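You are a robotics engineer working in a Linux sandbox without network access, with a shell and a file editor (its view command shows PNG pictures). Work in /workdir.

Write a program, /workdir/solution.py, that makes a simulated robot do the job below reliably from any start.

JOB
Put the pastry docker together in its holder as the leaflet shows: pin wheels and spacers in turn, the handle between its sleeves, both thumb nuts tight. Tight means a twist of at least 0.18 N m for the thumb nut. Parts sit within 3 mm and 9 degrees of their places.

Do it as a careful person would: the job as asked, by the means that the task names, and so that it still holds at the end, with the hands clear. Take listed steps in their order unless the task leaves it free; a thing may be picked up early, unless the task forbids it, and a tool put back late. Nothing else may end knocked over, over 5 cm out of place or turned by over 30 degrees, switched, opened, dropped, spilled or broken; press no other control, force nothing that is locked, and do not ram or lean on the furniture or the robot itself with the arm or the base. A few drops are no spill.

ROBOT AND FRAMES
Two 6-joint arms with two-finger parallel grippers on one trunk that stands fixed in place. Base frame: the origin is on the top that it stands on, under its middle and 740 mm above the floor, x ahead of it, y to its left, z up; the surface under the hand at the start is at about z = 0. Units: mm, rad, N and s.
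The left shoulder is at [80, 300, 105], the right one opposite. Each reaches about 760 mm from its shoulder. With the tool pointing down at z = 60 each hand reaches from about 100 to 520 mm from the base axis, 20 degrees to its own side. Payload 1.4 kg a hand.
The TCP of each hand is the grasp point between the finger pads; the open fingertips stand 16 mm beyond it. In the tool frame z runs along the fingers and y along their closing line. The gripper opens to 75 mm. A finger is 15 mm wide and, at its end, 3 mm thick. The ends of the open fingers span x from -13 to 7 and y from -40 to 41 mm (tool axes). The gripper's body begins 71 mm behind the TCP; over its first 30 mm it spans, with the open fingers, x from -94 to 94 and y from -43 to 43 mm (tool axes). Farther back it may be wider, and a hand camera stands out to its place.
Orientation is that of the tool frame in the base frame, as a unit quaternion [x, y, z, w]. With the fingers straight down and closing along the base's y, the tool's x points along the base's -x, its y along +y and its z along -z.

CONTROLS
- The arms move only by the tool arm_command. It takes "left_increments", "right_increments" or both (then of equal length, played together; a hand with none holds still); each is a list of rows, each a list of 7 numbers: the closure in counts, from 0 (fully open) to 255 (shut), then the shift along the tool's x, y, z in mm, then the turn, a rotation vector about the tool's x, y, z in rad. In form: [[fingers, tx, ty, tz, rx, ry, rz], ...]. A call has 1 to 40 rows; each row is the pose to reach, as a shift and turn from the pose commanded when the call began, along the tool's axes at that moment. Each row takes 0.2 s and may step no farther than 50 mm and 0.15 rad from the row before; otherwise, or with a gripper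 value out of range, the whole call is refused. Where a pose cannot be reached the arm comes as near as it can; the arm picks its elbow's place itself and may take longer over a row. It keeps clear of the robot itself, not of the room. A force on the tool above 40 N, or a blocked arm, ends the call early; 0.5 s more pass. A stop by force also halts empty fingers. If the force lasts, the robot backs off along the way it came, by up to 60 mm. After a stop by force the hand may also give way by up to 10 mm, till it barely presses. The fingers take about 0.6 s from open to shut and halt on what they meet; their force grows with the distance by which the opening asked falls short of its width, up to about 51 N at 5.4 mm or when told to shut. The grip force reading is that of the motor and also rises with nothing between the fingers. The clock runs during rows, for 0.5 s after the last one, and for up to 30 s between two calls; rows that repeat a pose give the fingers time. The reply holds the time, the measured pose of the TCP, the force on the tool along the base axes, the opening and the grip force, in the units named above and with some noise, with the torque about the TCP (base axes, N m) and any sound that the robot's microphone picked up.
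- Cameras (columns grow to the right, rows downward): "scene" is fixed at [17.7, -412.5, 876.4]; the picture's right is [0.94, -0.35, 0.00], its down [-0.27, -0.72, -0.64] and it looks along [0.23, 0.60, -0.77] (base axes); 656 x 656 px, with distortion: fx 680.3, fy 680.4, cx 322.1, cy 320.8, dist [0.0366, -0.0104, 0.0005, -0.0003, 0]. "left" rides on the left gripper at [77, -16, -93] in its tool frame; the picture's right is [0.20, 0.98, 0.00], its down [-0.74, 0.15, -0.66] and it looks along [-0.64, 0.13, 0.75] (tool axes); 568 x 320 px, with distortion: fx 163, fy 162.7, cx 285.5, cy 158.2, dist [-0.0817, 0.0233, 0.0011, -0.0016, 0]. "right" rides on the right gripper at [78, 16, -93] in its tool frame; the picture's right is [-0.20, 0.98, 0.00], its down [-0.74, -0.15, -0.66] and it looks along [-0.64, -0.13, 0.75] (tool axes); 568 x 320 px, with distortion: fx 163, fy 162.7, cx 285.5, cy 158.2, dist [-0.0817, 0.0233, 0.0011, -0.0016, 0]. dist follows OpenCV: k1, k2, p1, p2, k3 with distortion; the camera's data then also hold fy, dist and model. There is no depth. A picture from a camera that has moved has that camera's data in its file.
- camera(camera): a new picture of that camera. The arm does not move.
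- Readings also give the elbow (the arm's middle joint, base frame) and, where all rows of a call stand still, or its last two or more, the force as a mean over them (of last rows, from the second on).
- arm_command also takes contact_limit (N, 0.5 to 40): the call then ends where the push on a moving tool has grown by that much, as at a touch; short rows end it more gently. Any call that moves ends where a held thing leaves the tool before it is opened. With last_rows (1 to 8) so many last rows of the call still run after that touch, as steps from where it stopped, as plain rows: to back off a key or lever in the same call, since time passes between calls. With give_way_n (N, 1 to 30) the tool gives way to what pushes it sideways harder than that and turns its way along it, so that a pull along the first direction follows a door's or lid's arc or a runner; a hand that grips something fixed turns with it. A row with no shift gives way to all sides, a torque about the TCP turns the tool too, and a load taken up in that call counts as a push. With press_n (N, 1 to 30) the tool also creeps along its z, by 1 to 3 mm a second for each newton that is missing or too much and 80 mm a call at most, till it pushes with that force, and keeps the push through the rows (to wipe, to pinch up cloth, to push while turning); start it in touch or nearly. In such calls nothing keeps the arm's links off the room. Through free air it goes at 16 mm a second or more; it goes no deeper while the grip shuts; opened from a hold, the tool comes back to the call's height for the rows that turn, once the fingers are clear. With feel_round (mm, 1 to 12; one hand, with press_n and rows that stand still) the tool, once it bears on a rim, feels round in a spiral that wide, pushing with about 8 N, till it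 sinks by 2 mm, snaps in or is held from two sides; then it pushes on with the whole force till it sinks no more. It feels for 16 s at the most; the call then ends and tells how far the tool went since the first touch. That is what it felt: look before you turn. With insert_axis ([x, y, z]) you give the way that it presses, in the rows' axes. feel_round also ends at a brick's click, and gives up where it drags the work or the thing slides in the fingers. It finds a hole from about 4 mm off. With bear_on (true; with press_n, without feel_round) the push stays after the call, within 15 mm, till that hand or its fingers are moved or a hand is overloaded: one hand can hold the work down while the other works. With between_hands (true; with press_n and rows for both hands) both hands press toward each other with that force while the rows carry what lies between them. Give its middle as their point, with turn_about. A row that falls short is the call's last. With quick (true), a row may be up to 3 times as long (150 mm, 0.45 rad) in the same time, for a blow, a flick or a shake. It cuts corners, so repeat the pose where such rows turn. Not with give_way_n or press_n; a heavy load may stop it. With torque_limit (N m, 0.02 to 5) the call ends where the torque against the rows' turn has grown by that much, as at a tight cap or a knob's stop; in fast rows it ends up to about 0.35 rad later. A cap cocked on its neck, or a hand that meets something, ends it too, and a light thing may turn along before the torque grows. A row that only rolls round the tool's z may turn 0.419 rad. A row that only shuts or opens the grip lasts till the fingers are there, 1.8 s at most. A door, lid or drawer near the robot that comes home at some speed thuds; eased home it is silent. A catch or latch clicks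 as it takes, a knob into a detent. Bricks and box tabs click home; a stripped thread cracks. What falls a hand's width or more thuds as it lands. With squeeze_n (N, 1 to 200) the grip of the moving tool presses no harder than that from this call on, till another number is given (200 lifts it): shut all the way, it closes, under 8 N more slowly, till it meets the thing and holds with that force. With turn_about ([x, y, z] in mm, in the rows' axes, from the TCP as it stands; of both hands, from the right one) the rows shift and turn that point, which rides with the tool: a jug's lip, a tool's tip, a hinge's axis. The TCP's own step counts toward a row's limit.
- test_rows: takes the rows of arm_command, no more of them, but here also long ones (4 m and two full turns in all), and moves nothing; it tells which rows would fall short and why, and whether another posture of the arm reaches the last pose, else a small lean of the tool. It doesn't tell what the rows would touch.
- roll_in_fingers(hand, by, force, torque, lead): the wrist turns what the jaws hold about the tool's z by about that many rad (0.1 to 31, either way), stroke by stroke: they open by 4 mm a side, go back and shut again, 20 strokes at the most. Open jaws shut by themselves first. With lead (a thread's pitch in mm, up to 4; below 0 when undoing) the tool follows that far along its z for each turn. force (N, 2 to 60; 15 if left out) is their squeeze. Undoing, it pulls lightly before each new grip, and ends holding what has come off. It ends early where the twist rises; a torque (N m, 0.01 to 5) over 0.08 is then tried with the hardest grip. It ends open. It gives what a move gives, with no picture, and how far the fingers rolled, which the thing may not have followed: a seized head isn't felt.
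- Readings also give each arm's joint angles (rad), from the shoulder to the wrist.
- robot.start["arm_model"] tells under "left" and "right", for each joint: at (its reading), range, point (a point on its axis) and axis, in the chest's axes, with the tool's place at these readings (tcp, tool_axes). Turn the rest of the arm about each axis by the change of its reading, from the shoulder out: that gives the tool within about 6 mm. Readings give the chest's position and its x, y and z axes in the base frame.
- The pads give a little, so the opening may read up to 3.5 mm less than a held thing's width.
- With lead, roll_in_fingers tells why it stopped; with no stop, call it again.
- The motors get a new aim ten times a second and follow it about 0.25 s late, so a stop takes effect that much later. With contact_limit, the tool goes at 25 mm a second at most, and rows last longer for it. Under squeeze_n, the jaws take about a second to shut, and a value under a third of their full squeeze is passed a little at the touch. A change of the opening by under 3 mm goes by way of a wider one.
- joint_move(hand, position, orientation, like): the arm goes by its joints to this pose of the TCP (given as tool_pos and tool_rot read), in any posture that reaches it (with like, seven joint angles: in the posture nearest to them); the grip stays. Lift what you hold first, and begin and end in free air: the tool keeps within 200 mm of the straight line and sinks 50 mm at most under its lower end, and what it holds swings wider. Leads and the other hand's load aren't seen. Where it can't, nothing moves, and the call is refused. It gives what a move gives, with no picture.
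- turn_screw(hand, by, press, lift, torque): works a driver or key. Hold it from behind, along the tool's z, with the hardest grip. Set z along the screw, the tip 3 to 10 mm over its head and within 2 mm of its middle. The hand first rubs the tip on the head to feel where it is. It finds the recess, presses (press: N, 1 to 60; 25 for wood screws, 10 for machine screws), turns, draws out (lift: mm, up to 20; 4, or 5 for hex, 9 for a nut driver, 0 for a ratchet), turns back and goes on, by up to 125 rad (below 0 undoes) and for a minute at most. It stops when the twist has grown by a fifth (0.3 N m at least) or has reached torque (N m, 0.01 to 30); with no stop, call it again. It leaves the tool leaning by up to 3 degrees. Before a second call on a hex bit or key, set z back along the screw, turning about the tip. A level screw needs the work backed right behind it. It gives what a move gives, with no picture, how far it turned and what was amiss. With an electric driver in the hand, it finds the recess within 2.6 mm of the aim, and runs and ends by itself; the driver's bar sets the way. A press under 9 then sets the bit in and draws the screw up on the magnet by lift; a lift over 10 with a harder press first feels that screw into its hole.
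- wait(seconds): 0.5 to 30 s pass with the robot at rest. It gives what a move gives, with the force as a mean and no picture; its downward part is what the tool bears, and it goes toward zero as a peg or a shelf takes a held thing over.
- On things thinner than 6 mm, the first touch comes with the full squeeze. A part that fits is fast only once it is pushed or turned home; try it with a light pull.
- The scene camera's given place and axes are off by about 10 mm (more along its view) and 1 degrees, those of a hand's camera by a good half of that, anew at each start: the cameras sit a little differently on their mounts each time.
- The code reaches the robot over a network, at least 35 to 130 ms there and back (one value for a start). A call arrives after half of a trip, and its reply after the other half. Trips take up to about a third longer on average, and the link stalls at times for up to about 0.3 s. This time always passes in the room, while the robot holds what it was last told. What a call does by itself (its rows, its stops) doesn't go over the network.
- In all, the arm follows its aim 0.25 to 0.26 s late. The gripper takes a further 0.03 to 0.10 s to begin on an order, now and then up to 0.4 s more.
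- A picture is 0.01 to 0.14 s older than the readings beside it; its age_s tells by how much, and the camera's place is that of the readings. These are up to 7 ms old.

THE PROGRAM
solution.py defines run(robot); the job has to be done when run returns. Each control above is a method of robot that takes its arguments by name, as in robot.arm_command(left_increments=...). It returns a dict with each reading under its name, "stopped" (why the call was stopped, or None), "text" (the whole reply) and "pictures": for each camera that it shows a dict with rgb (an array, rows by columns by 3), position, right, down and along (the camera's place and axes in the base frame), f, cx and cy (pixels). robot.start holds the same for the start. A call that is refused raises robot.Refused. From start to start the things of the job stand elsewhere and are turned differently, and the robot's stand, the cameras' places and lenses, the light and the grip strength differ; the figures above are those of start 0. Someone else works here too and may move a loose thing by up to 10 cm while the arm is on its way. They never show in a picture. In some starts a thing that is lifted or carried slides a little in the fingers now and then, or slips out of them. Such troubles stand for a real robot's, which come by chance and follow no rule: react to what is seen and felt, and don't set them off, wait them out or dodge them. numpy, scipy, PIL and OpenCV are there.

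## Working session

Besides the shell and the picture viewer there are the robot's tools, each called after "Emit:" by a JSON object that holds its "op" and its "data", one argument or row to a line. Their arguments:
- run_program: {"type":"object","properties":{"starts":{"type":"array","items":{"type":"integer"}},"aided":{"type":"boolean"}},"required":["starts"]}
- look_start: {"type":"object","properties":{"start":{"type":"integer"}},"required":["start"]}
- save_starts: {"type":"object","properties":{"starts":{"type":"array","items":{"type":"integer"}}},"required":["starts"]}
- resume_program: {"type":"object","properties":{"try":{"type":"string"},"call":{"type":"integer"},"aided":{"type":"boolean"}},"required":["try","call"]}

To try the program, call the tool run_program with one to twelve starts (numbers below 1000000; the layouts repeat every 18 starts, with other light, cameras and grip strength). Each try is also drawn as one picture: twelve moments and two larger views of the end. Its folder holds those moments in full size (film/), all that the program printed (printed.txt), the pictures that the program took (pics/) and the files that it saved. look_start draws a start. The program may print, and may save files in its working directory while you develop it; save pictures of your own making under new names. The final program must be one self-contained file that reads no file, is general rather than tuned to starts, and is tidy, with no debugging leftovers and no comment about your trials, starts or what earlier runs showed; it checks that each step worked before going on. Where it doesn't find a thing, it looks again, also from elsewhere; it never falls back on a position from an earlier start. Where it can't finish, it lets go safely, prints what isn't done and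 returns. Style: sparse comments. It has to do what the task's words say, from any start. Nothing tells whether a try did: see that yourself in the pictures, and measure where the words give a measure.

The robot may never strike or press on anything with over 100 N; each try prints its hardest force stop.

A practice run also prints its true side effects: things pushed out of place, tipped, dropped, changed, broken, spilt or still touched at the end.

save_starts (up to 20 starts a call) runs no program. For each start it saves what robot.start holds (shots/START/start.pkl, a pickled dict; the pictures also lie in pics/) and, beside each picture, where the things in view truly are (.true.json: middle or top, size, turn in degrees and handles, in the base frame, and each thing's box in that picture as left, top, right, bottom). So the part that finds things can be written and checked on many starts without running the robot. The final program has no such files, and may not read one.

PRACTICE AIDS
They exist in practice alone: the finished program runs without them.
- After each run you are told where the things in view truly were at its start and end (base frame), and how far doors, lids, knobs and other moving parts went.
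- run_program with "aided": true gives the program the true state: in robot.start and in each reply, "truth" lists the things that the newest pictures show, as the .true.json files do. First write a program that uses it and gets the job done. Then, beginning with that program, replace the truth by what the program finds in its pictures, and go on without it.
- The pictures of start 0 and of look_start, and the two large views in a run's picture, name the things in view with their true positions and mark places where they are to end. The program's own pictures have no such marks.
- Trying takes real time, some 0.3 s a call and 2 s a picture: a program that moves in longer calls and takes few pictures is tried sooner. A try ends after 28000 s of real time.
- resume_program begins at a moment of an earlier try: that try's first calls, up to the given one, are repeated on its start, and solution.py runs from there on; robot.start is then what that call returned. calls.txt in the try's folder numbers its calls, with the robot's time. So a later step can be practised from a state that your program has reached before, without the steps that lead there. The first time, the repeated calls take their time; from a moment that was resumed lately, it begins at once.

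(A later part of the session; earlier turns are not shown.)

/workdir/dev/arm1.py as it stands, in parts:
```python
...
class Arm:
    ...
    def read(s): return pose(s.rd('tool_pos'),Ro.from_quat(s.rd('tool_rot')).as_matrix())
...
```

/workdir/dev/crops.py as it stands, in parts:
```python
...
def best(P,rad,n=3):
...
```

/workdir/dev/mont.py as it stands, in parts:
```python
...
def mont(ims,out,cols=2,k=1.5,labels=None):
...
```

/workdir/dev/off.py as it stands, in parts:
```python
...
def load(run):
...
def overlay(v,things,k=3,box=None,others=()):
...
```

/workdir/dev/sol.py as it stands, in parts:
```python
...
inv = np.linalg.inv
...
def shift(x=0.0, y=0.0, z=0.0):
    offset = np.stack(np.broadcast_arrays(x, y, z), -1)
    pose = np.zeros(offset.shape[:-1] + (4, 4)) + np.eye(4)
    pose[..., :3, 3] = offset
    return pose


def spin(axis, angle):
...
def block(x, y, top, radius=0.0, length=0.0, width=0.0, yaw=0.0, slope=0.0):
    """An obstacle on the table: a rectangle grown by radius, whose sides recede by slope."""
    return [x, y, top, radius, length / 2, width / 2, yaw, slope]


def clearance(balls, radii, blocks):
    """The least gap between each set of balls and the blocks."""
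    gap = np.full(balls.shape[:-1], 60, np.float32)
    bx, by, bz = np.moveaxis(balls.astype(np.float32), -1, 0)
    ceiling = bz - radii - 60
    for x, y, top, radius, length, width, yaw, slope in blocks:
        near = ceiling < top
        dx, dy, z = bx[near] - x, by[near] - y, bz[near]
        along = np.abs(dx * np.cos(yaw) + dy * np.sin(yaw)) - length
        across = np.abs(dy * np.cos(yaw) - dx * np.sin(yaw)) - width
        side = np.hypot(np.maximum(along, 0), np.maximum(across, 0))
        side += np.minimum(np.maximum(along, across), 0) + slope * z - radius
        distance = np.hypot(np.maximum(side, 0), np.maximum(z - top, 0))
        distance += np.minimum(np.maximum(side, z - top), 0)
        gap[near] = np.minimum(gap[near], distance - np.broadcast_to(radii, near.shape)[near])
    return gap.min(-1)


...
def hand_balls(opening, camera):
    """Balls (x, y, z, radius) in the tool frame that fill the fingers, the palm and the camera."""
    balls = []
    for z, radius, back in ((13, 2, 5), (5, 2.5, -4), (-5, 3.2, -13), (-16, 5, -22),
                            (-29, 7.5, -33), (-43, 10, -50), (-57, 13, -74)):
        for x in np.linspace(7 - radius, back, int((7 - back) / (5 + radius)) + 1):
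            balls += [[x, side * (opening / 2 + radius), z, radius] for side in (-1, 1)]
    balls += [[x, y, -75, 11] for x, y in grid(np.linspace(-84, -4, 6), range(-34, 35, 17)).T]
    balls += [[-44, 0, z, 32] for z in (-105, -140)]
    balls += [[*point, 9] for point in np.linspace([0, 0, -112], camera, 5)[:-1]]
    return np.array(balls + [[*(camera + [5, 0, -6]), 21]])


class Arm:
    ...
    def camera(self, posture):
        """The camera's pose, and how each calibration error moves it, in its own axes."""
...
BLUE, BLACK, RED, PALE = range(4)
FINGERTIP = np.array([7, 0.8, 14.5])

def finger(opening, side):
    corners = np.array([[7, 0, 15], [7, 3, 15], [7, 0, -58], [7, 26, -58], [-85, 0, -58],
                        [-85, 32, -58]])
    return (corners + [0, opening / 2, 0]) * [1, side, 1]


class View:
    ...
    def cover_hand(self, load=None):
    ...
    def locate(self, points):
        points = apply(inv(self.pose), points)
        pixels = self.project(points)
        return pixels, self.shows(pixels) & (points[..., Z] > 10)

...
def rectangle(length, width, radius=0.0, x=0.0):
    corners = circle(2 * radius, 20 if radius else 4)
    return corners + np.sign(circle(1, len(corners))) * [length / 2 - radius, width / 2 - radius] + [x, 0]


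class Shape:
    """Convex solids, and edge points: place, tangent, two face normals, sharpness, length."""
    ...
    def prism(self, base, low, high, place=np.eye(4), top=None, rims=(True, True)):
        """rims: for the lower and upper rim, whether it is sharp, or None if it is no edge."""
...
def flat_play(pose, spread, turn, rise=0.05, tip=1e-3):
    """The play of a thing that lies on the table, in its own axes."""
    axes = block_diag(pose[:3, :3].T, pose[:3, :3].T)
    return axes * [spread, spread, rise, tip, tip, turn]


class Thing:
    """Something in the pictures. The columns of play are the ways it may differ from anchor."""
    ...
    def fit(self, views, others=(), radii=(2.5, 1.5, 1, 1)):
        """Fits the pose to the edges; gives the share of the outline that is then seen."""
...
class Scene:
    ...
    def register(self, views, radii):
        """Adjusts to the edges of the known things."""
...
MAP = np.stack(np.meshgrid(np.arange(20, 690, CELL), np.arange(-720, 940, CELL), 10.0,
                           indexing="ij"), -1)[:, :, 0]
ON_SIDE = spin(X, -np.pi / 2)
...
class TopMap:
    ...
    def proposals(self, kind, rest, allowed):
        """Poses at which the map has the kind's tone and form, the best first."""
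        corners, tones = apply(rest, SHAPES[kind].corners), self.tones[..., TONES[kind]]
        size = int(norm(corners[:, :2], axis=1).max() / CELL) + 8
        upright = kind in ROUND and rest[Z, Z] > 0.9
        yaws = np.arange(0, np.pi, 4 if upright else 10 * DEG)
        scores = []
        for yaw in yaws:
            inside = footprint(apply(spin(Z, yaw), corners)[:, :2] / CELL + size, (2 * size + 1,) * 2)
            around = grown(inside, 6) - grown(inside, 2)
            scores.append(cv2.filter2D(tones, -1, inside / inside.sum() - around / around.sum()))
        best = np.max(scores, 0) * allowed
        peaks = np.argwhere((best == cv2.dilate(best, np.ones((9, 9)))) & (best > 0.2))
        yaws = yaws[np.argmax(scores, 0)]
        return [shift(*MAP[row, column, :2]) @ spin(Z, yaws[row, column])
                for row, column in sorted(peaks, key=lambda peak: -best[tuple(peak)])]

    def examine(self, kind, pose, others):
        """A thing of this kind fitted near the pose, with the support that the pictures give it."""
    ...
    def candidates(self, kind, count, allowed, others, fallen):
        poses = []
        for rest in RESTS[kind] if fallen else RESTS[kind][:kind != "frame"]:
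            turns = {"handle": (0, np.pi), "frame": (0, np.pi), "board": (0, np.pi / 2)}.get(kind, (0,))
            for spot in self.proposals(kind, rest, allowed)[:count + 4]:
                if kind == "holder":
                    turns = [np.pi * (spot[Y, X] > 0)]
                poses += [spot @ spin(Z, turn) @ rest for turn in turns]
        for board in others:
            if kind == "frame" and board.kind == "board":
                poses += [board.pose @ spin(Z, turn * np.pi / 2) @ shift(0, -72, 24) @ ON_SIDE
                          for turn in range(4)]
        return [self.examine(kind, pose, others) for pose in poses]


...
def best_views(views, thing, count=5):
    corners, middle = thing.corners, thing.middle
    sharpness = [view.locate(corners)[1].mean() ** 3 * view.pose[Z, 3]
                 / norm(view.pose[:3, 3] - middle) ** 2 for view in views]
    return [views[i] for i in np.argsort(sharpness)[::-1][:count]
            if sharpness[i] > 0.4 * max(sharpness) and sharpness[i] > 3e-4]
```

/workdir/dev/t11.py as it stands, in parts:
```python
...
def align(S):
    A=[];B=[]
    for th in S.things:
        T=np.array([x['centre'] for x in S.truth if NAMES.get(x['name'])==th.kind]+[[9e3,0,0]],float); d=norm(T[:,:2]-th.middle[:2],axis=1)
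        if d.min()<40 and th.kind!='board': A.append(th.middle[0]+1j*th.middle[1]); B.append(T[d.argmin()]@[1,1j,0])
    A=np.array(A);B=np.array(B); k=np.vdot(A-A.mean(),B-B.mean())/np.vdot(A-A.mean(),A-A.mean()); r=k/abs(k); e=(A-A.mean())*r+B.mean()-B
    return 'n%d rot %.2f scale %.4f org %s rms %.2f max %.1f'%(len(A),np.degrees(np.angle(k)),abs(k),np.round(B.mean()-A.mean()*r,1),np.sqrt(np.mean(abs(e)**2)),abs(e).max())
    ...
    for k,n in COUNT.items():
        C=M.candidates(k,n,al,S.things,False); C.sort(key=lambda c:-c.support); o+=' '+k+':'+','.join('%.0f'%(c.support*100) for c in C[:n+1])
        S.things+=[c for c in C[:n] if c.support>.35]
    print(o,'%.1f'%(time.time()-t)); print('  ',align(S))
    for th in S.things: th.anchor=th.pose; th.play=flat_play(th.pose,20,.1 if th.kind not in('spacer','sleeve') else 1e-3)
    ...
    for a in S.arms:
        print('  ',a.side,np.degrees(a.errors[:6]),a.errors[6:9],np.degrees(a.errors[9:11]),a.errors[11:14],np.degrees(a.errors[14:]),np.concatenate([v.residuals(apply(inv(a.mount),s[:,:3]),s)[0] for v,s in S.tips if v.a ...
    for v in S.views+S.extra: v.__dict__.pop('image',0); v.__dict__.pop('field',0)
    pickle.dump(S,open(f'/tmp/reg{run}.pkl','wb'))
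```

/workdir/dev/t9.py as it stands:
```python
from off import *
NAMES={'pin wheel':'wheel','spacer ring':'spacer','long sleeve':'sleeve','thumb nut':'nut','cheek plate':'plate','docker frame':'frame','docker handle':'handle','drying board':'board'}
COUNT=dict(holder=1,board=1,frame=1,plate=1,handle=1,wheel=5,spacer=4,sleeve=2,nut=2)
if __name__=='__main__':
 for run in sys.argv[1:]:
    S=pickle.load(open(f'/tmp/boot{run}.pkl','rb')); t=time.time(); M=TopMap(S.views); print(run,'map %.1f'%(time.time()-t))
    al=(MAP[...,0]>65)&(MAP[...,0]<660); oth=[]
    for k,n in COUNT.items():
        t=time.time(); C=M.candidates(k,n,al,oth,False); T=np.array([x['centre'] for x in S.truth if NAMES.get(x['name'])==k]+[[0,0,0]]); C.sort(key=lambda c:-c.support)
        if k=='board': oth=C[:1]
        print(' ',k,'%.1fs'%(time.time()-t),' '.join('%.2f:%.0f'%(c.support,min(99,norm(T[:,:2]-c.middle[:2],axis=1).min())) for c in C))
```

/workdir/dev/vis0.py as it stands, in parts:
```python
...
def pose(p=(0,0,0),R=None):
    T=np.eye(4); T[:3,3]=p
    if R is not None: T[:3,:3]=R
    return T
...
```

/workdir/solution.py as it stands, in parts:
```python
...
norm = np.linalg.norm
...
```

```bash
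cd /workdir; python3 - <<'E'
s=open('src/c_view.py').read()
s=s.replace("FINGERTIP = np.array([7, 0.8, 14.5])","FINGERTIP = np.array([4.3, 1.66, 15.7])")
s=s.replace("[[7, 0, 15], [7, 3, 15], [7, 0, -58], [7, 26, -58], [-85, 0, -58],\n                        [-85, 32, -58]]","[[4, 0, 16], [4, 3.3, 16], [7, 0, 10], [7, 4, 10], [7, 0, -58],\n                        [7, 26, -58], [-85, 0, -58], [-85, 32, -58]]")
open('src/c_view.py','w').write(s)
s=open('src/b_arm.py').read()
s=s.replace("((13, 2, 5), (5, 2.5, -4),","((13.5, 2, 3), (5, 2.5, -4),").replace("np.linspace(7 - radius, back,","np.linspace(back, 7 - radius,")
open('src/b_arm.py','w').write(s)
s=open('src/a_geometry.py').read()
s=s.replace("a rectangle grown by radius, whose sides recede by slope","a rectangle grown by radius that leans along its length by slope")
s=s.replace("np.abs(dx * np.cos(yaw) + dy * np.sin(yaw)) - length","np.abs(dx * np.cos(yaw) + dy * np.sin(yaw) - slope * z) - length").replace(" + slope * z - radius"," - radius")
open('src/a_geometry.py','w').write(s)
s=open('src/f_find.py').read()
s=s.replace('''        return [shift(*MAP[row, column, :2]) @ spin(Z, yaws[row, column])
                for row, column in sorted(peaks, key=lambda peak: -best[tuple(peak)])]''','''        return [(best[row, column], shift(*MAP[row, column, :2]) @ spin(Z, yaws[row, column]))
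                for row, column in sorted(peaks, key=lambda peak: -best[tuple(peak)])]''')
s=s.replace("for spot in self.proposals","for match, spot in self.proposals").replace("poses += [spot @ spin(Z, turn) @ rest for turn in turns]","poses += [(match, spot @ spin(Z, turn) @ rest) for turn in turns]")
s=s.replace('''[board.pose @ spin(Z, turn * np.pi / 2) @ shift(0, -72, 24) @ ON_SIDE
''','''[(1, board.pose @ spin(Z, turn * np.pi / 2) @ shift(0, -72, 24) @ ON_SIDE)
''').replace("return [self.examine(kind, pose, others) for pose in poses]","""things = [self.examine(kind, pose, others) for _, pose in poses]
        for thing, (match, _) in zip(things, poses):
            thing.match = match
        return things""")
open('src/f_find.py','w').write(s)
s=open('dev/t11.py').read()
s=s.replace("'%.0f'%(c.support*100)","'%.0f/%.0f'%(c.support*100,c.match*100)").replace("c.support>.35","c.support>.25").replace("key=lambda c:-c.support","key=lambda c:-c.support-c.match*.5")
s=s.replace("        print('  ',a.side,np","        if 0: print('  ',a.side,np").replace("; a.robot=None","\n        a.robot=None").replace("; print('  ',align(S))","")
open('dev/t11.py','w').write(s)
E
./build.sh; cd dev; python3 t11.py 22.0 22.1 23.2 23.3 > /tmp/o1 & python3 t11.py 23.4 23.5 23.6 23.7 > /tmp/o2; wait; cat /tmp/o1 /tmp/o2
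cat > t14.py <<'E'
from t11 import *
import sol
SS=[pickle.load(open(f'/tmp/reg{run}.pkl','rb')) for run in('22.0','23.3','23.7','23.5')]
def score(p):
    L,W,h,rw,rl,rx,rh=p; sh=Shape().prism(rectangle(L,W),0,h,rims=(False,True)).prism(rectangle(rw,rl,0,-rx),h,rh).prism(rectangle(rw,rl,0,rx),h,rh); o=[]
    for S in SS:
        b=[t for t in S.things if t.kind=='board'][0]; f=[t for t in S.things if t.kind=='frame'][0]
        t=Thing('board',f.pose@inv(spin(Z,np.pi/2)@shift(0,-72,24)@ON_SIDE),flat_play(b.pose,3,.03)); t.shape=sh; o.append(t.fit(best_views(S.views,t,4),[f],(2,1.2,1)))
    return np.mean(o)
p=np.array([120,110,3,8,96,46,19.]); best=score(p)
for st in(2,1,1):
    for i in range(7):
        for d in(st,-st):
            while 1:
                q=p.copy(); q[i]+=d*[2,2,.5,1,2,.5,1][i]; s=score(q) if q.min()>.4 else 0
                if s>best: p,best=q,s
                else: break
    print(p,best)
for S in SS:
    b=[t for t in S.things if t.kind=='board'][0]; f=[t for t in S.things if t.kind=='frame'][0]; print((inv(f.pose)@b.pose)[:3].round(2).tolist())
E
python3 t14.py
```

```text
22.0 map 8.2
 holder:68/79,37/48 board:35/71,33/71 frame:48/100,40/100 plate:70/68,34/67 handle:66/77,30/77 wheel:83/58,78/58,77/58,73/59,50/54,38/63 spacer:91/63,83/64,84/60,83/47 sleeve:82/71,79/73,28/61 nut:81/56,68/53,46/68 18.9
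   n16 rot -0.32 scale 0.9992 org (-5.1+1.3j) rms 0.41 max 0.7 24.9
22.1 map 8.4
 holder:81/79,25/47 board:46/72,29/72 frame:51/100,32/100 plate:83/70,37/62 handle:54/84,27/84 wheel:88/67,89/61,86/61,65/60,34/64,30/66 spacer:92/67,85/66,85/55,79/66 sleeve:82/72,57/74,28/77 nut:87/71,84/55,58/70 20.4
   n15 rot 1.81 scale 0.9979 org (-9.8-0.3j) rms 0.58 max 1.0 26.3
23.2 map 9.0
 holder:60/79,20/47 board:23/66,26/54 frame: plate:60/65,44/57 handle:55/81,39/81 wheel:68/70,67/65,61/72,61/73,53/77,28/60 spacer:62/69,63/66,61/65,52/62 sleeve:62/71,53/71,30/54 nut:79/61,64/48,52/67 20.2
   n15 rot -0.22 scale 0.9986 org (11.1+2.2j) rms 0.52 max 1.0 25.4
23.3 map 8.1
 holder:77/79,24/49 board:49/66,35/66 frame:60/100,38/100 plate:75/72,40/71 handle:81/87,29/87 wheel:81/65,73/72,70/69,69/67,68/58,30/64 spacer:88/80,86/78,81/72,76/71 sleeve:75/73,66/72,26/87 nut:89/78,86/68,47/68 20.0
   n16 rot 0.56 scale 0.9974 org (4.1+1.6j) rms 0.71 max 1.3 26.5
23.4 map 9.4
 holder:74/79,35/48 board:44/65,38/65 frame:65/100,45/100 plate:86/70,42/59 handle:77/82,34/82 wheel:62/73,63/70,60/72,49/65,38/54,30/66 spacer:87/60,63/64,60/66,63/60 sleeve:76/77,72/73,25/66 nut:85/53,80/59,55/73 21.0
   n16 rot -1.78 scale 0.9985 org (10.7+2.3j) rms 0.59 max 1.0 28.3
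23.5 map 8.4
 holder:73/80,34/66 board:41/70,37/70 frame:45/100,38/100 plate:68/68,30/65 handle:65/83,30/83 wheel:90/65,84/69,79/63,76/65,66/72,36/58 spacer:83/72,80/44,70/61,54/60 sleeve:68/73,56/74,23/67 nut:75/63,53/70,61/48 19.1
   n15 rot -1.29 scale 0.9965 org (-1.7+0.3j) rms 1.00 max 1.6 24.4
23.6 map 8.5
 holder:79/80,38/48 board:55/66,38/66 frame:46/100,39/100 plate:74/72,36/67 handle:72/81,34/81 wheel:87/56,78/53,74/61,70/59,71/55,37/65 spacer:91/68,93/59,94/56,80/49 sleeve:65/71,58/72,32/55 nut:75/48,72/50,62/67 21.2
   n16 rot -1.04 scale 0.9970 org (-2.8+2.2j) rms 0.82 max 1.5 28.6
23.7 map 8.4
 holder:84/80,31/48 board:53/68,40/68 frame:59/100,35/100 plate:66/69,34/64 handle:65/79,29/79 wheel:79/61,75/60,70/59,69/60,34/60,33/59 spacer:87/68,75/68,81/54,66/52 sleeve:79/72,70/74,26/72 nut:91/64,88/51,65/68 20.7
   n15 rot -0.73 scale 0.9971 org (2-0j) rms 0.78 max 1.5 26.9
[120. 110.   4.   6. 100.  45.  19.] 0.714065317495948
[118. 108.   5.   6. 100.  45.  19.] 0.7545764522746695
[118. 108.   5.   6. 100.  45.  19.] 0.7545764522746695
[[0.05, 1.0, -0.0, -0.19], [-0.0, -0.0, -1.0, 23.94], [-1.0, 0.05, 0.0, 66.78]]
[[-0.0, 1.0, 0.0, -0.39], [0.0, 0.0, -1.0, 23.91], [-1.0, -0.0, -0.0, 71.74]]
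[[-0.0, 1.0, -0.0, -0.38], [0.0, -0.0, -1.0, 23.9], [-1.0, -0.0, -0.0, 71.55]]
[[0.0, 1.0, -0.0, 0.49], [0.0, -0.0, -1.0, 23.97], [-1.0, 0.0, -0.0, 71.83]]
```

```bash
cd /workdir/dev; grep -l "torque_limit" e*.py; cat e12.py | cut -c1-240 | tail -32; for r in 017 018 019 020 021; do echo == $r; head -c 900 ../runs/${r}_start12/printed.txt; done
```

```text
e12.py
e13.py
import sys; sys.path.insert(0,'/workdir/dev')
from arm1 import *
A=np.array([280.9,-58,0])
@main
def run(b):
    L,R=b.L,b.R
    L.rel([[0,0,30]]); L.go(pose([200,150,190],aim(-40,25)),joint=True)
    R.go(pose([250,-250,170],aim(20,20)),joint=True)
    P=[450,-94]; G=pose([0,0,7],aim(0,30))@pose([-1,0,-10.5]); H0=pose([*P,0],Rz(10)); T=H0@G
    R.go(pose([420,-200,140],aim(10,30)),joint=True)
    R.go(up(T,70),grip=90,say=False); R.go(up(T,8),say=False); R.settle(up(T,8),.8,2); R.go(T,say=False); R.settle(T,.6,3); R.hand(255); b.cam('right'); b.tell('thumb nut',P)
    G=inv(H0)@R.true(); R.go(up(T,100)); b.cam('right'); b.tell('thumb nut',P)
    R.go(pose([400,-150,200],aim(20,30)),joint=True)
    at=lambda z,a:pose(A+[0,0,z],Rz(R.az(A)+a))@G
    R.go(at(178,50)); R.go(at(168,50),say=False); R.settle(at(168,50),.4); b.cam('right'); b.tell('thumb nut',A)
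    L.go(pose([200,30,165],aim(-50,55)),joint=True,grip=0); b.cam('left'); b.tell('thumb nut',A)
    ax=list(map(float,R.true()[:3,:3].T@[0,0,-1]))
    R.rel([[0,0,0]]*5,press_n=3,insert_axis=ax); b.cam('left'); b.tell('thumb nut',A); b.tell('docker frame')
    pickle.dump(G,open('/workdir/dev/G.pkl','wb'))
    def turn(a0,a1,z,z1,step=8,**k):
        n=int(abs(a1-a0)/step)+1; Q=[R.qq()]
        for i in range(n): Q.append(R.solve(at(z+(z1-z)*(i+1)/n,a0+(a1-a0)*(i+1)/n),Q[-1]))
        R.play([pose(*R.K.fk(q)) for q in Q[1:]],0,**k); R.say(at(z1,a1)); print('    torque',R.rd('wrist_torque')*100,np.degrees(rv(R.true()[:3,:3]@at(z1,a1)[:3,:3].T)))
    z=(R.true()@inv(G))[2,3]; ax=list(map(float,R.true()[:3,:3].T@[0,0,-1]))
    turn(50,-55,z,z,press_n=2,insert_axis=ax); b.cam('left'); b.tell('thumb nut',A[:2]+[-20,0]); z=160
    for i in range(18):
        R.hand(135); turn(-55,55,z+1,z+1,step=24,quick=True); R.settle(at(z,55),1.,1); R.hand(255,squeeze_n=15)
        turn(55,-55,z,z-.4,torque_limit=.25); z=max(154,z-.38); b.cam('left'); b.tell('thumb nut',A[:2]+[-20,0]); b.tell('docker frame')
        if b.log[-2][2]['stopped']: break
== 017
#1 t350 l [279.6 -28.2 184.9]  F [-1.7  1.6 -3. ] w 29.3 50.7 
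#2 t354 l [201.1 149.4 190.7] e[ 1.1 -0.6  0.7] F [-2.1 -0.2 -4.2] w 29.3 49.9 
#3 t357 r [ 250.4 -249.4  169.8] e[ 0.4  0.6 -0.2] F [-1.5 -0.6 -2.4] w 74.9 0.0 
#4 t360 r [ 418.2 -201.1  140.3] e[-1.8 -1.1  0.3] F [-2.8 -1.1 -0.5] w 74.9 0.1 
#8 t364 r [445.7 -95.2  24. ] e[-0.  -0.4 -0.6] F [ 2.9  2.1 -0.2] w 48.8 0.1 
#12 t368 r [446.2 -95.   16.9] e[ 0.5 -0.3  0.3] F [3.4 3.3 0.8] w 48.8 0.1 
#13 t369 r [446.2 -95.2  16.2]  F [-0.7 -0.1 -0.1] w 24.6 49.4 
    thumb nut [450.0, -95.0, 7.0] 72.0 0
#15 t371 r [445.3 -95.5 114.2] e[-0.3 -0.7 -2.4] F [6.5 2.9 1.7] w 24.6 50.1 
    thumb nut [450.0, -96.0, 104.0] 73.0 0
#17 t373 r [ 400.8 -148.1  201.9] e[0.8 1.9 1.9] F [3.  1.5 2.3] w 24.6 49.8 
#18 t376 r [280.9 -63.1 194.5] e[-1.1 -1.2  0.2] F [ 1.5 -0.4  0.2] w 24.6 50.1 
#23 t380 r [282.1 -61.8 184.2] e[0.2 0.1 0. ] F [4. == 018
#1 t350 l [279.4 -28.5 184.8]  F [-3.9  4.5 -4.5] w 29.7 49.7 
#2 t354 l [200.8 150.4 189.9] e[ 0.8  0.4 -0.1] F [ 1.2 -2.2  0.8] w 29.2 50.3 
#3 t357 r [ 250.4 -250.2  170.2] e[ 0.4 -0.2  0.2] F [-1.5  0.4 -1.8] w 74.9 0.1 
#4 t359 r [ 418.6 -200.7  140.1] e[-1.4 -0.7  0.1] F [-2.6 -1.  -0.6] w 74.9 0.0 
#8 t364 r [445.7 -94.8  25. ] e[-0.  -0.   0.5] F [ 2.4  1.2 -0.1] w 48.9 0.0 
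#10 t366 r [445.6 -94.4  16.9] e[-0.1  0.3  0.3] F [-3.5 -2.7 -0.5] w 48.9 0.0 
#11 t367 r [445.7 -94.1  16.7]  F [-0.6 -0.6  0.3] w 25.0 49.4 
    thumb nut [450.0, -94.0, 7.0] 72.0 0
#13 t368 r [445.  -94.8 115.6] e[-0.7 -0.  -1. ] F [-0.3  0.1 -1.3] w 25.0 49.9 
    thumb nut [449.0, -94.0, 106.0] 72.0 0
#15 t371 r [ 399.7 -149.8  200.2] e[-0.3  0.2  0.2] F [-2.7 -0.7 -2. ] w 25.0 49.9 
#16 t374 r [281.6 -62.9 193.9] e[ 0.8 -0.6 -0.8] F [-1.5 -2.  -1.3] w 25.0 50.0 
#18 t376 r [280.9 -62.  184.8] e[0.1 0.3== 019
#1 t350 l [280.4 -29.2 185.2]  F [-2.6  2.7 -2.6] w 48.2 0.1 
#2 t354 l [201.  149.5 193. ] e[ 1.  -0.5  3. ] F [ 0.  -1.2  0.7] w 48.2 0.1 
#3 t357 r [ 250.4 -249.9  170.1] e[0.4 0.1 0.1] F [0.6 1.4 0.4] w 74.9 0.1 
#4 t359 r [ 417.9 -201.7  139.5] e[-2.1 -1.7 -0.5] F [-2.2 -0.4 -0.8] w 74.9 0.1 
#8 t364 r [446.2 -95.1  24.7] e[ 0.5 -0.3  0.1] F [ 5.1  3.3 -0.6] w 48.7 0.1 
#12 t368 r [446.  -94.   16.3] e[ 0.3  0.7 -0.3] F [-2.  -2.   0.9] w 48.7 0.1 
#13 t369 r [445.7 -94.2  15.8]  F [-1.7 -1.1 -0.7] w 24.6 49.6 
    thumb nut [451.0, -95.0, 8.0] 72.0 0
#15 t371 r [445.9 -95.9 114.3] e[ 0.3 -1.1 -2.3] F [-3.3 -1.5 -1.5] w 24.6 50.0 
    thumb nut [451.0, -95.0, 106.0] 72.0 0
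#17 t373 r [ 401.1 -147.4  201. ] e[1.1 2.6 1. ] F [ 0.3  0.5 -1.6] w 24.6 49.7 
#18 t376 r [279.2 -64.2 195.2] e[-1.7 -1.9  1.4] F [0.6 0.5 1.6] w 24.6 49.5 
#20 t378 r [281.3 -62.3 183.5] e[ 0.3 -0.  -0.3] F [-1== 020
#1 t542 r [277.4 -57.2 171. ]  F [1.3 2.4 0.6] w 35.7 0.0 
#2 t544 r [280.6 -61.3 169.6] e[-0.7  1.  -1.2] F [-4.2 -3.  -4. ] w 35.7 0.0 
    torque [ 8. -1.  2.] [ 0.   0.2 -0.4]
#3 t545 r [281.3 -62.4 169.9] e[-0.  -0.1  0.1] F [-0.4  0.2 -1.5] w 35.7 0.1 
#4 t546 r [281.5 -62.3 170.1]  F [-2.5 -0.6  0.4] w 25.1 13.8 
#5 t551 r [277.5 -57.1 169.9] e[ 0.7 -0.1  0.1] F [1.9 3.1 1.6] w 25.1 13.9 ['stopped in row 14 (right hand): the torque grew by the amount asked; the commanded pose is now the measured one']
    torque [-5.  0. -7.] [-0.1  0.3 11.8]
    thumb nut [280.0, -58.0, 161.0] 149.0 0
    docker frame [280.0, -30.0, 86.0] -89.0 0
== 021
#1 t552 r [276.8 -56.6 169.9]  F [1.2 1.7 0.9] w 35.3 0.1 
#3 t554 r [279.9 -61.8 170.2] e[0.5 0.2 0.4] F [-1.3 -1.8 -2.3] w 35.3 0.1 
#4 t555 r [280.1 -61.9 170.2]  F [-1.1 -1.3  0.1] w 24.7 49.7 
0 ang 28.1 tq [16.  2. 18.] [(148.0, [280.0, -58.0, 161.0]), (-90.0, [281.0, -30.0, 86.0])] 24.7 []
1 ang 26.2 tq [-12.  14.  21.] [(146.0, [280.0, -58.0, 161.0]), (-91.0, [281.0, -30.0, 86.0])] 24.7 []
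2 ang 24.1 tq [11. 13. 27.] [(144.0, [280.0, -58.0, 161.0]), (-91.0, [281.0, -30.0, 86.0])] 24.5 []
3 ang 21.6 tq [11. 16. 27.] [(142.0, [280.0, -58.0, 161.0]), (-91.0, [281.0, -30.0, 86.0])] 24.5 []
4 ang 19.3 tq [-15.  24.  37.] [(140.0, [279.0, -58.0, 161.0]), (-91.0, [281.0, -30.0, 86.0])] 24.5 []
5 ang 17.0 tq [-17.  16.  37.] [(138.0, [279.0, -58.0, 161.0]), (-91.0, [280.0, -30.0, 86.0])] 24.5 []
6 ang 14.8 tq [-3.  8. 43.] [(137.0, [279.0, -58.0, 161.0]), (-91.0, [280.0, -30.0, 86.0])] 2
```

```bash
cd /workdir/dev; cat > t15.py <<'E'
from t11 import *
ims=[]
for run in RUNS:
    S=pickle.load(open(f'/tmp/reg{run}.pkl','rb')); S.calibrated=True
    p=[t for t in S.things if t.kind=='plate'][0]
    for v in S.extra: v.pose=v.arm.camera(v.posture)[0]; v.cover_hand()
    V=sorted(S.views+S.extra,key=lambda v:-v.locate(p.corners)[1].mean()**3/norm(v.pose[:3,3]-p.middle))[:1]
    for v in V:
        S.register([v],(4,2,1))
        r=Thing('rack',p.pose@shift(z=-13),None); r.shape=Shape().prism(rectangle(76,50),0,5).prism(rectangle(6,40,0,-15),5,13).prism(rectangle(6,40,0,15),5,13)
        ims.append(overlay(v,[p,r],4,(p.middle,55),[p]))
mont(ims,'../v/a.png',4,1)
E
python3 t15.py
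```

```text
(no output)
```

View /workdir/v/a.png

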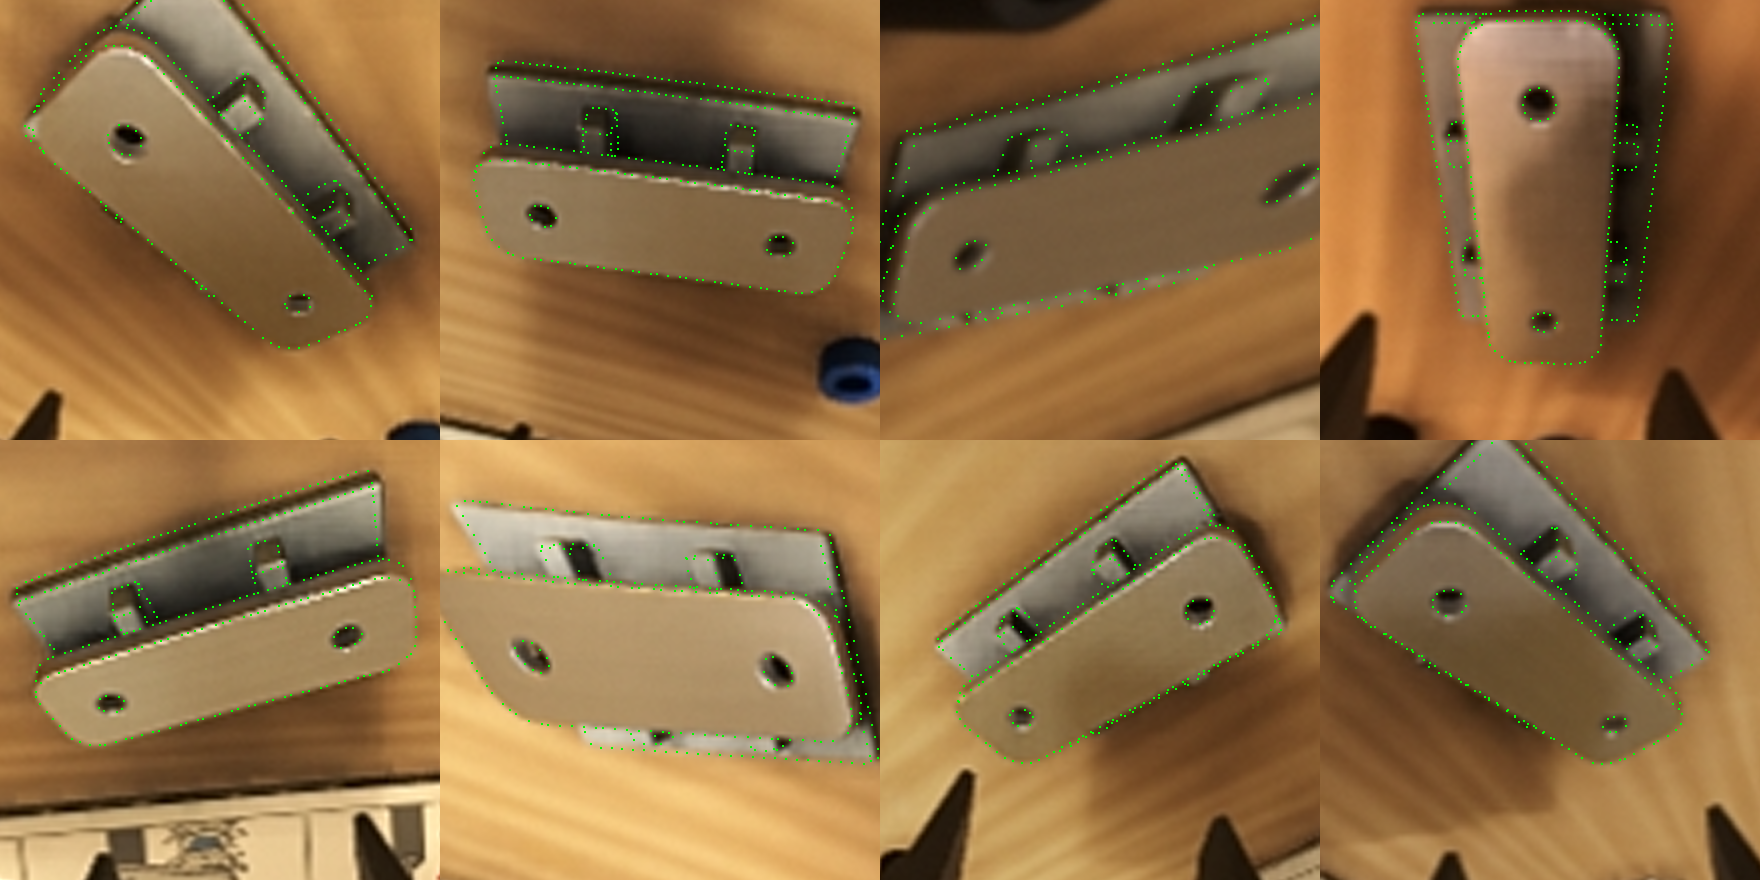

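```bash
cd /workdir/dev; sed -n 17,48p ../runs/019_start12/printed.txt | cut -c1-150; tail -n +11 ../runs/021_start12/printed.txt | cut -c1-120 | head -24
```

```text
    thumb nut [280.0, -57.0, 175.0] 160.0 0
    thumb nut [328.0, -75.0, 7.0] 128.0 0
#24 t383 r [281.3 -62.1 179. ]  F [3.3 0.9 3.7] w 24.6 49.9 
    thumb nut [281.0, -57.0, 171.0] 160.0 1
    thumb nut [328.0, -75.0, 7.0] 128.0 0
    docker frame [281.0, -30.0, 86.0] -90.0 0
#26 t386 r [276.3 -57.2 174.3] e[-0.4 -0.3 -4.7] F [-1.6 -3.2  4.7] w 24.6 49.9 
    torque [-15.   5.  10.] [ 0.2 -0.5  0.7]
    thumb nut [281.0, -59.0, 167.0] 56.0 0
#28 t388 r [276.9 -56.7 171.7]  F [-1.3 -0.4  1.5] w 34.8 0.0 
#29 t389 r [281.2 -61.  175.9] e[-0.2  1.3 -0.9] F [-4.5 -2.1 -2.9] w 34.8 0.1 
    torque [ 0. -9. -4.] [ 0.   0.1 -0.1]
#30 t390 r [282.2 -63.  175.9] e[ 0.9 -0.8  0.1] F [2.3 2.1 1. ] w 34.8 0.1 
#31 t392 r [281.4 -62.3 176. ]  F [1.9 1.6 2.3] w 25.2 10.5 
#32 t395 r [276.8 -55.7 175.5] e[0.1 1.2 0.1] F [-1.6 -2.2  0.4] w 24.8 9.7 
    torque [ 7. -2.  5.] [-0.1  0.1  0.1]
    thumb nut [281.0, -58.0, 166.0] -53.0 0
    docker frame [281.0, -30.0, 86.0] -91.0 0
#34 t396 r [277.2 -56.7 175.3]  F [0.2 0.4 1. ] w 34.8 0.1 
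#35 t398 r [280.8 -63.2 176.9] e[-0.6 -0.9  0.4] F [-3.8 -2.9 -3.9] w 34.8 0.2 
    torque [-3. -7. -8.] [-0.4 -0.4 -0.1]
#36 t399 r [280.3 -63.  176.5] e[-1.1 -0.7  1. ] F [2.3 2.2 2.7] w 34.8 0.0 
#37 t400 r [281.5 -62.2 176.7]  F [-0.8 -0.2  0.9] w 25.3 10.7 
#38 t404 r [277.9 -56.6 175.9] e[1.2 0.3 0.9] F [-2.2 -5.  -0.3] w 25.4 11.1 
    torque [ 2. -7.  9.] [ 0.3 -0.2  0.3]
    thumb nut [281.0, -58.0, 166.0] -163.0 0
    docker frame [281.0, -30.0, 86.0] -91.0 0
#40 t405 r [277.2 -56.8 174.7]  F [-0.1  0.2  1.6] w 35.1 0.1 
#41 t407 r [279.7 -62.7 175.3] e[-1.7 -0.5 -0.8] F [-2.3 -0.4 -0.7] w 35.1 0.0 
    torque [-7. -3. -3.] [ 0.   0.4 -0.5]
#42 t408 r [282.  -62.9 175.5] e[ 0.7 -0.7  0.5] F [-3.5 -1.  -2.9] w 35.1 0.1 
#43 t409 r [281.6 -62.4 175.2]  F [0.1 0.  0.2] w 25.4 11.2 
7 ang 12.7 tq [-8. 16. 44.] [(135.0, [279.0, -58.0, 161.0]), (-91.0, [280.0, -30.0, 86.0])] 24.5 []
8 ang 10.2 tq [-21.  15.  51.] [(133.0, [279.0, -58.0, 161.0]), (-91.0, [280.0, -30.0, 86.0])] 24.4 []
9 ang 7.8 tq [ 8.  3. 50.] [(132.0, [279.0, -58.0, 161.0]), (-91.0, [280.0, -30.0, 86.0])] 24.4 []
10 ang 5.5 tq [-11.  11.  58.] [(130.0, [279.0, -58.0, 161.0]), (-91.0, [280.0, -30.0, 86.0])] 24.4 []
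11 ang 3.3 tq [-5. 20. 62.] [(128.0, [279.0, -58.0, 161.0]), (-91.0, [280.0, -30.0, 86.0])] 24.4 []
12 ang 0.8 tq [12.  9. 60.] [(126.0, [279.0, -58.0, 161.0]), (-91.0, [280.0, -30.0, 86.0])] 24.4 []
13 ang -1.2 tq [-11.   7.  70.] [(125.0, [279.0, -58.0, 161.0]), (-91.0, [280.0, -30.0, 86.0])] 24.5 []
14 ang -3.6 tq [-1.  6. 67.] [(123.0, [279.0, -58.0, 161.0]), (-91.0, [280.0, -30.0, 86.0])] 24.5 []
15 ang -5.8 tq [16.  0. 77.] [(121.0, [279.0, -58.0, 161.0]), (-91.0, [280.0, -30.0, 86.0])] 24.5 []
16 ang -8.1 tq [13.  7. 78.] [(119.0, [279.0, -58.0, 161.0]), (-91.0, [280.0, -30.0, 86.0])] 24.5 []
17 ang -10.3 tq [-11.  11.  82.] [(118.0, [279.0, -58.0, 161.0]), (-91.0, [280.0, -30.0, 86.0])] 24.3 []
18 ang -13.0 tq [10. 12. 85.] [(117.0, [278.0, -58.0, 161.0]), (-91.0, [280.0, -30.0, 86.0])] 24.6 []
19 ang -15.3 tq [-10.  13.  81.] [(116.0, [278.0, -58.0, 161.0]), (-91.0, [280.0, -30.0, 86.0])] 24.7 []
20 ang -18.6 tq [-13.  11.  69.] [(116.0, [278.0, -58.0, 161.0]), (-91.0, [280.0, -30.0, 86.0])] 24.7 []
21 ang -21.4 tq [-5. 12. 67.] [(116.0, [277.0, -58.0, 161.0]), (-91.0, [279.0, -30.0, 86.0])] 25.0 []
```

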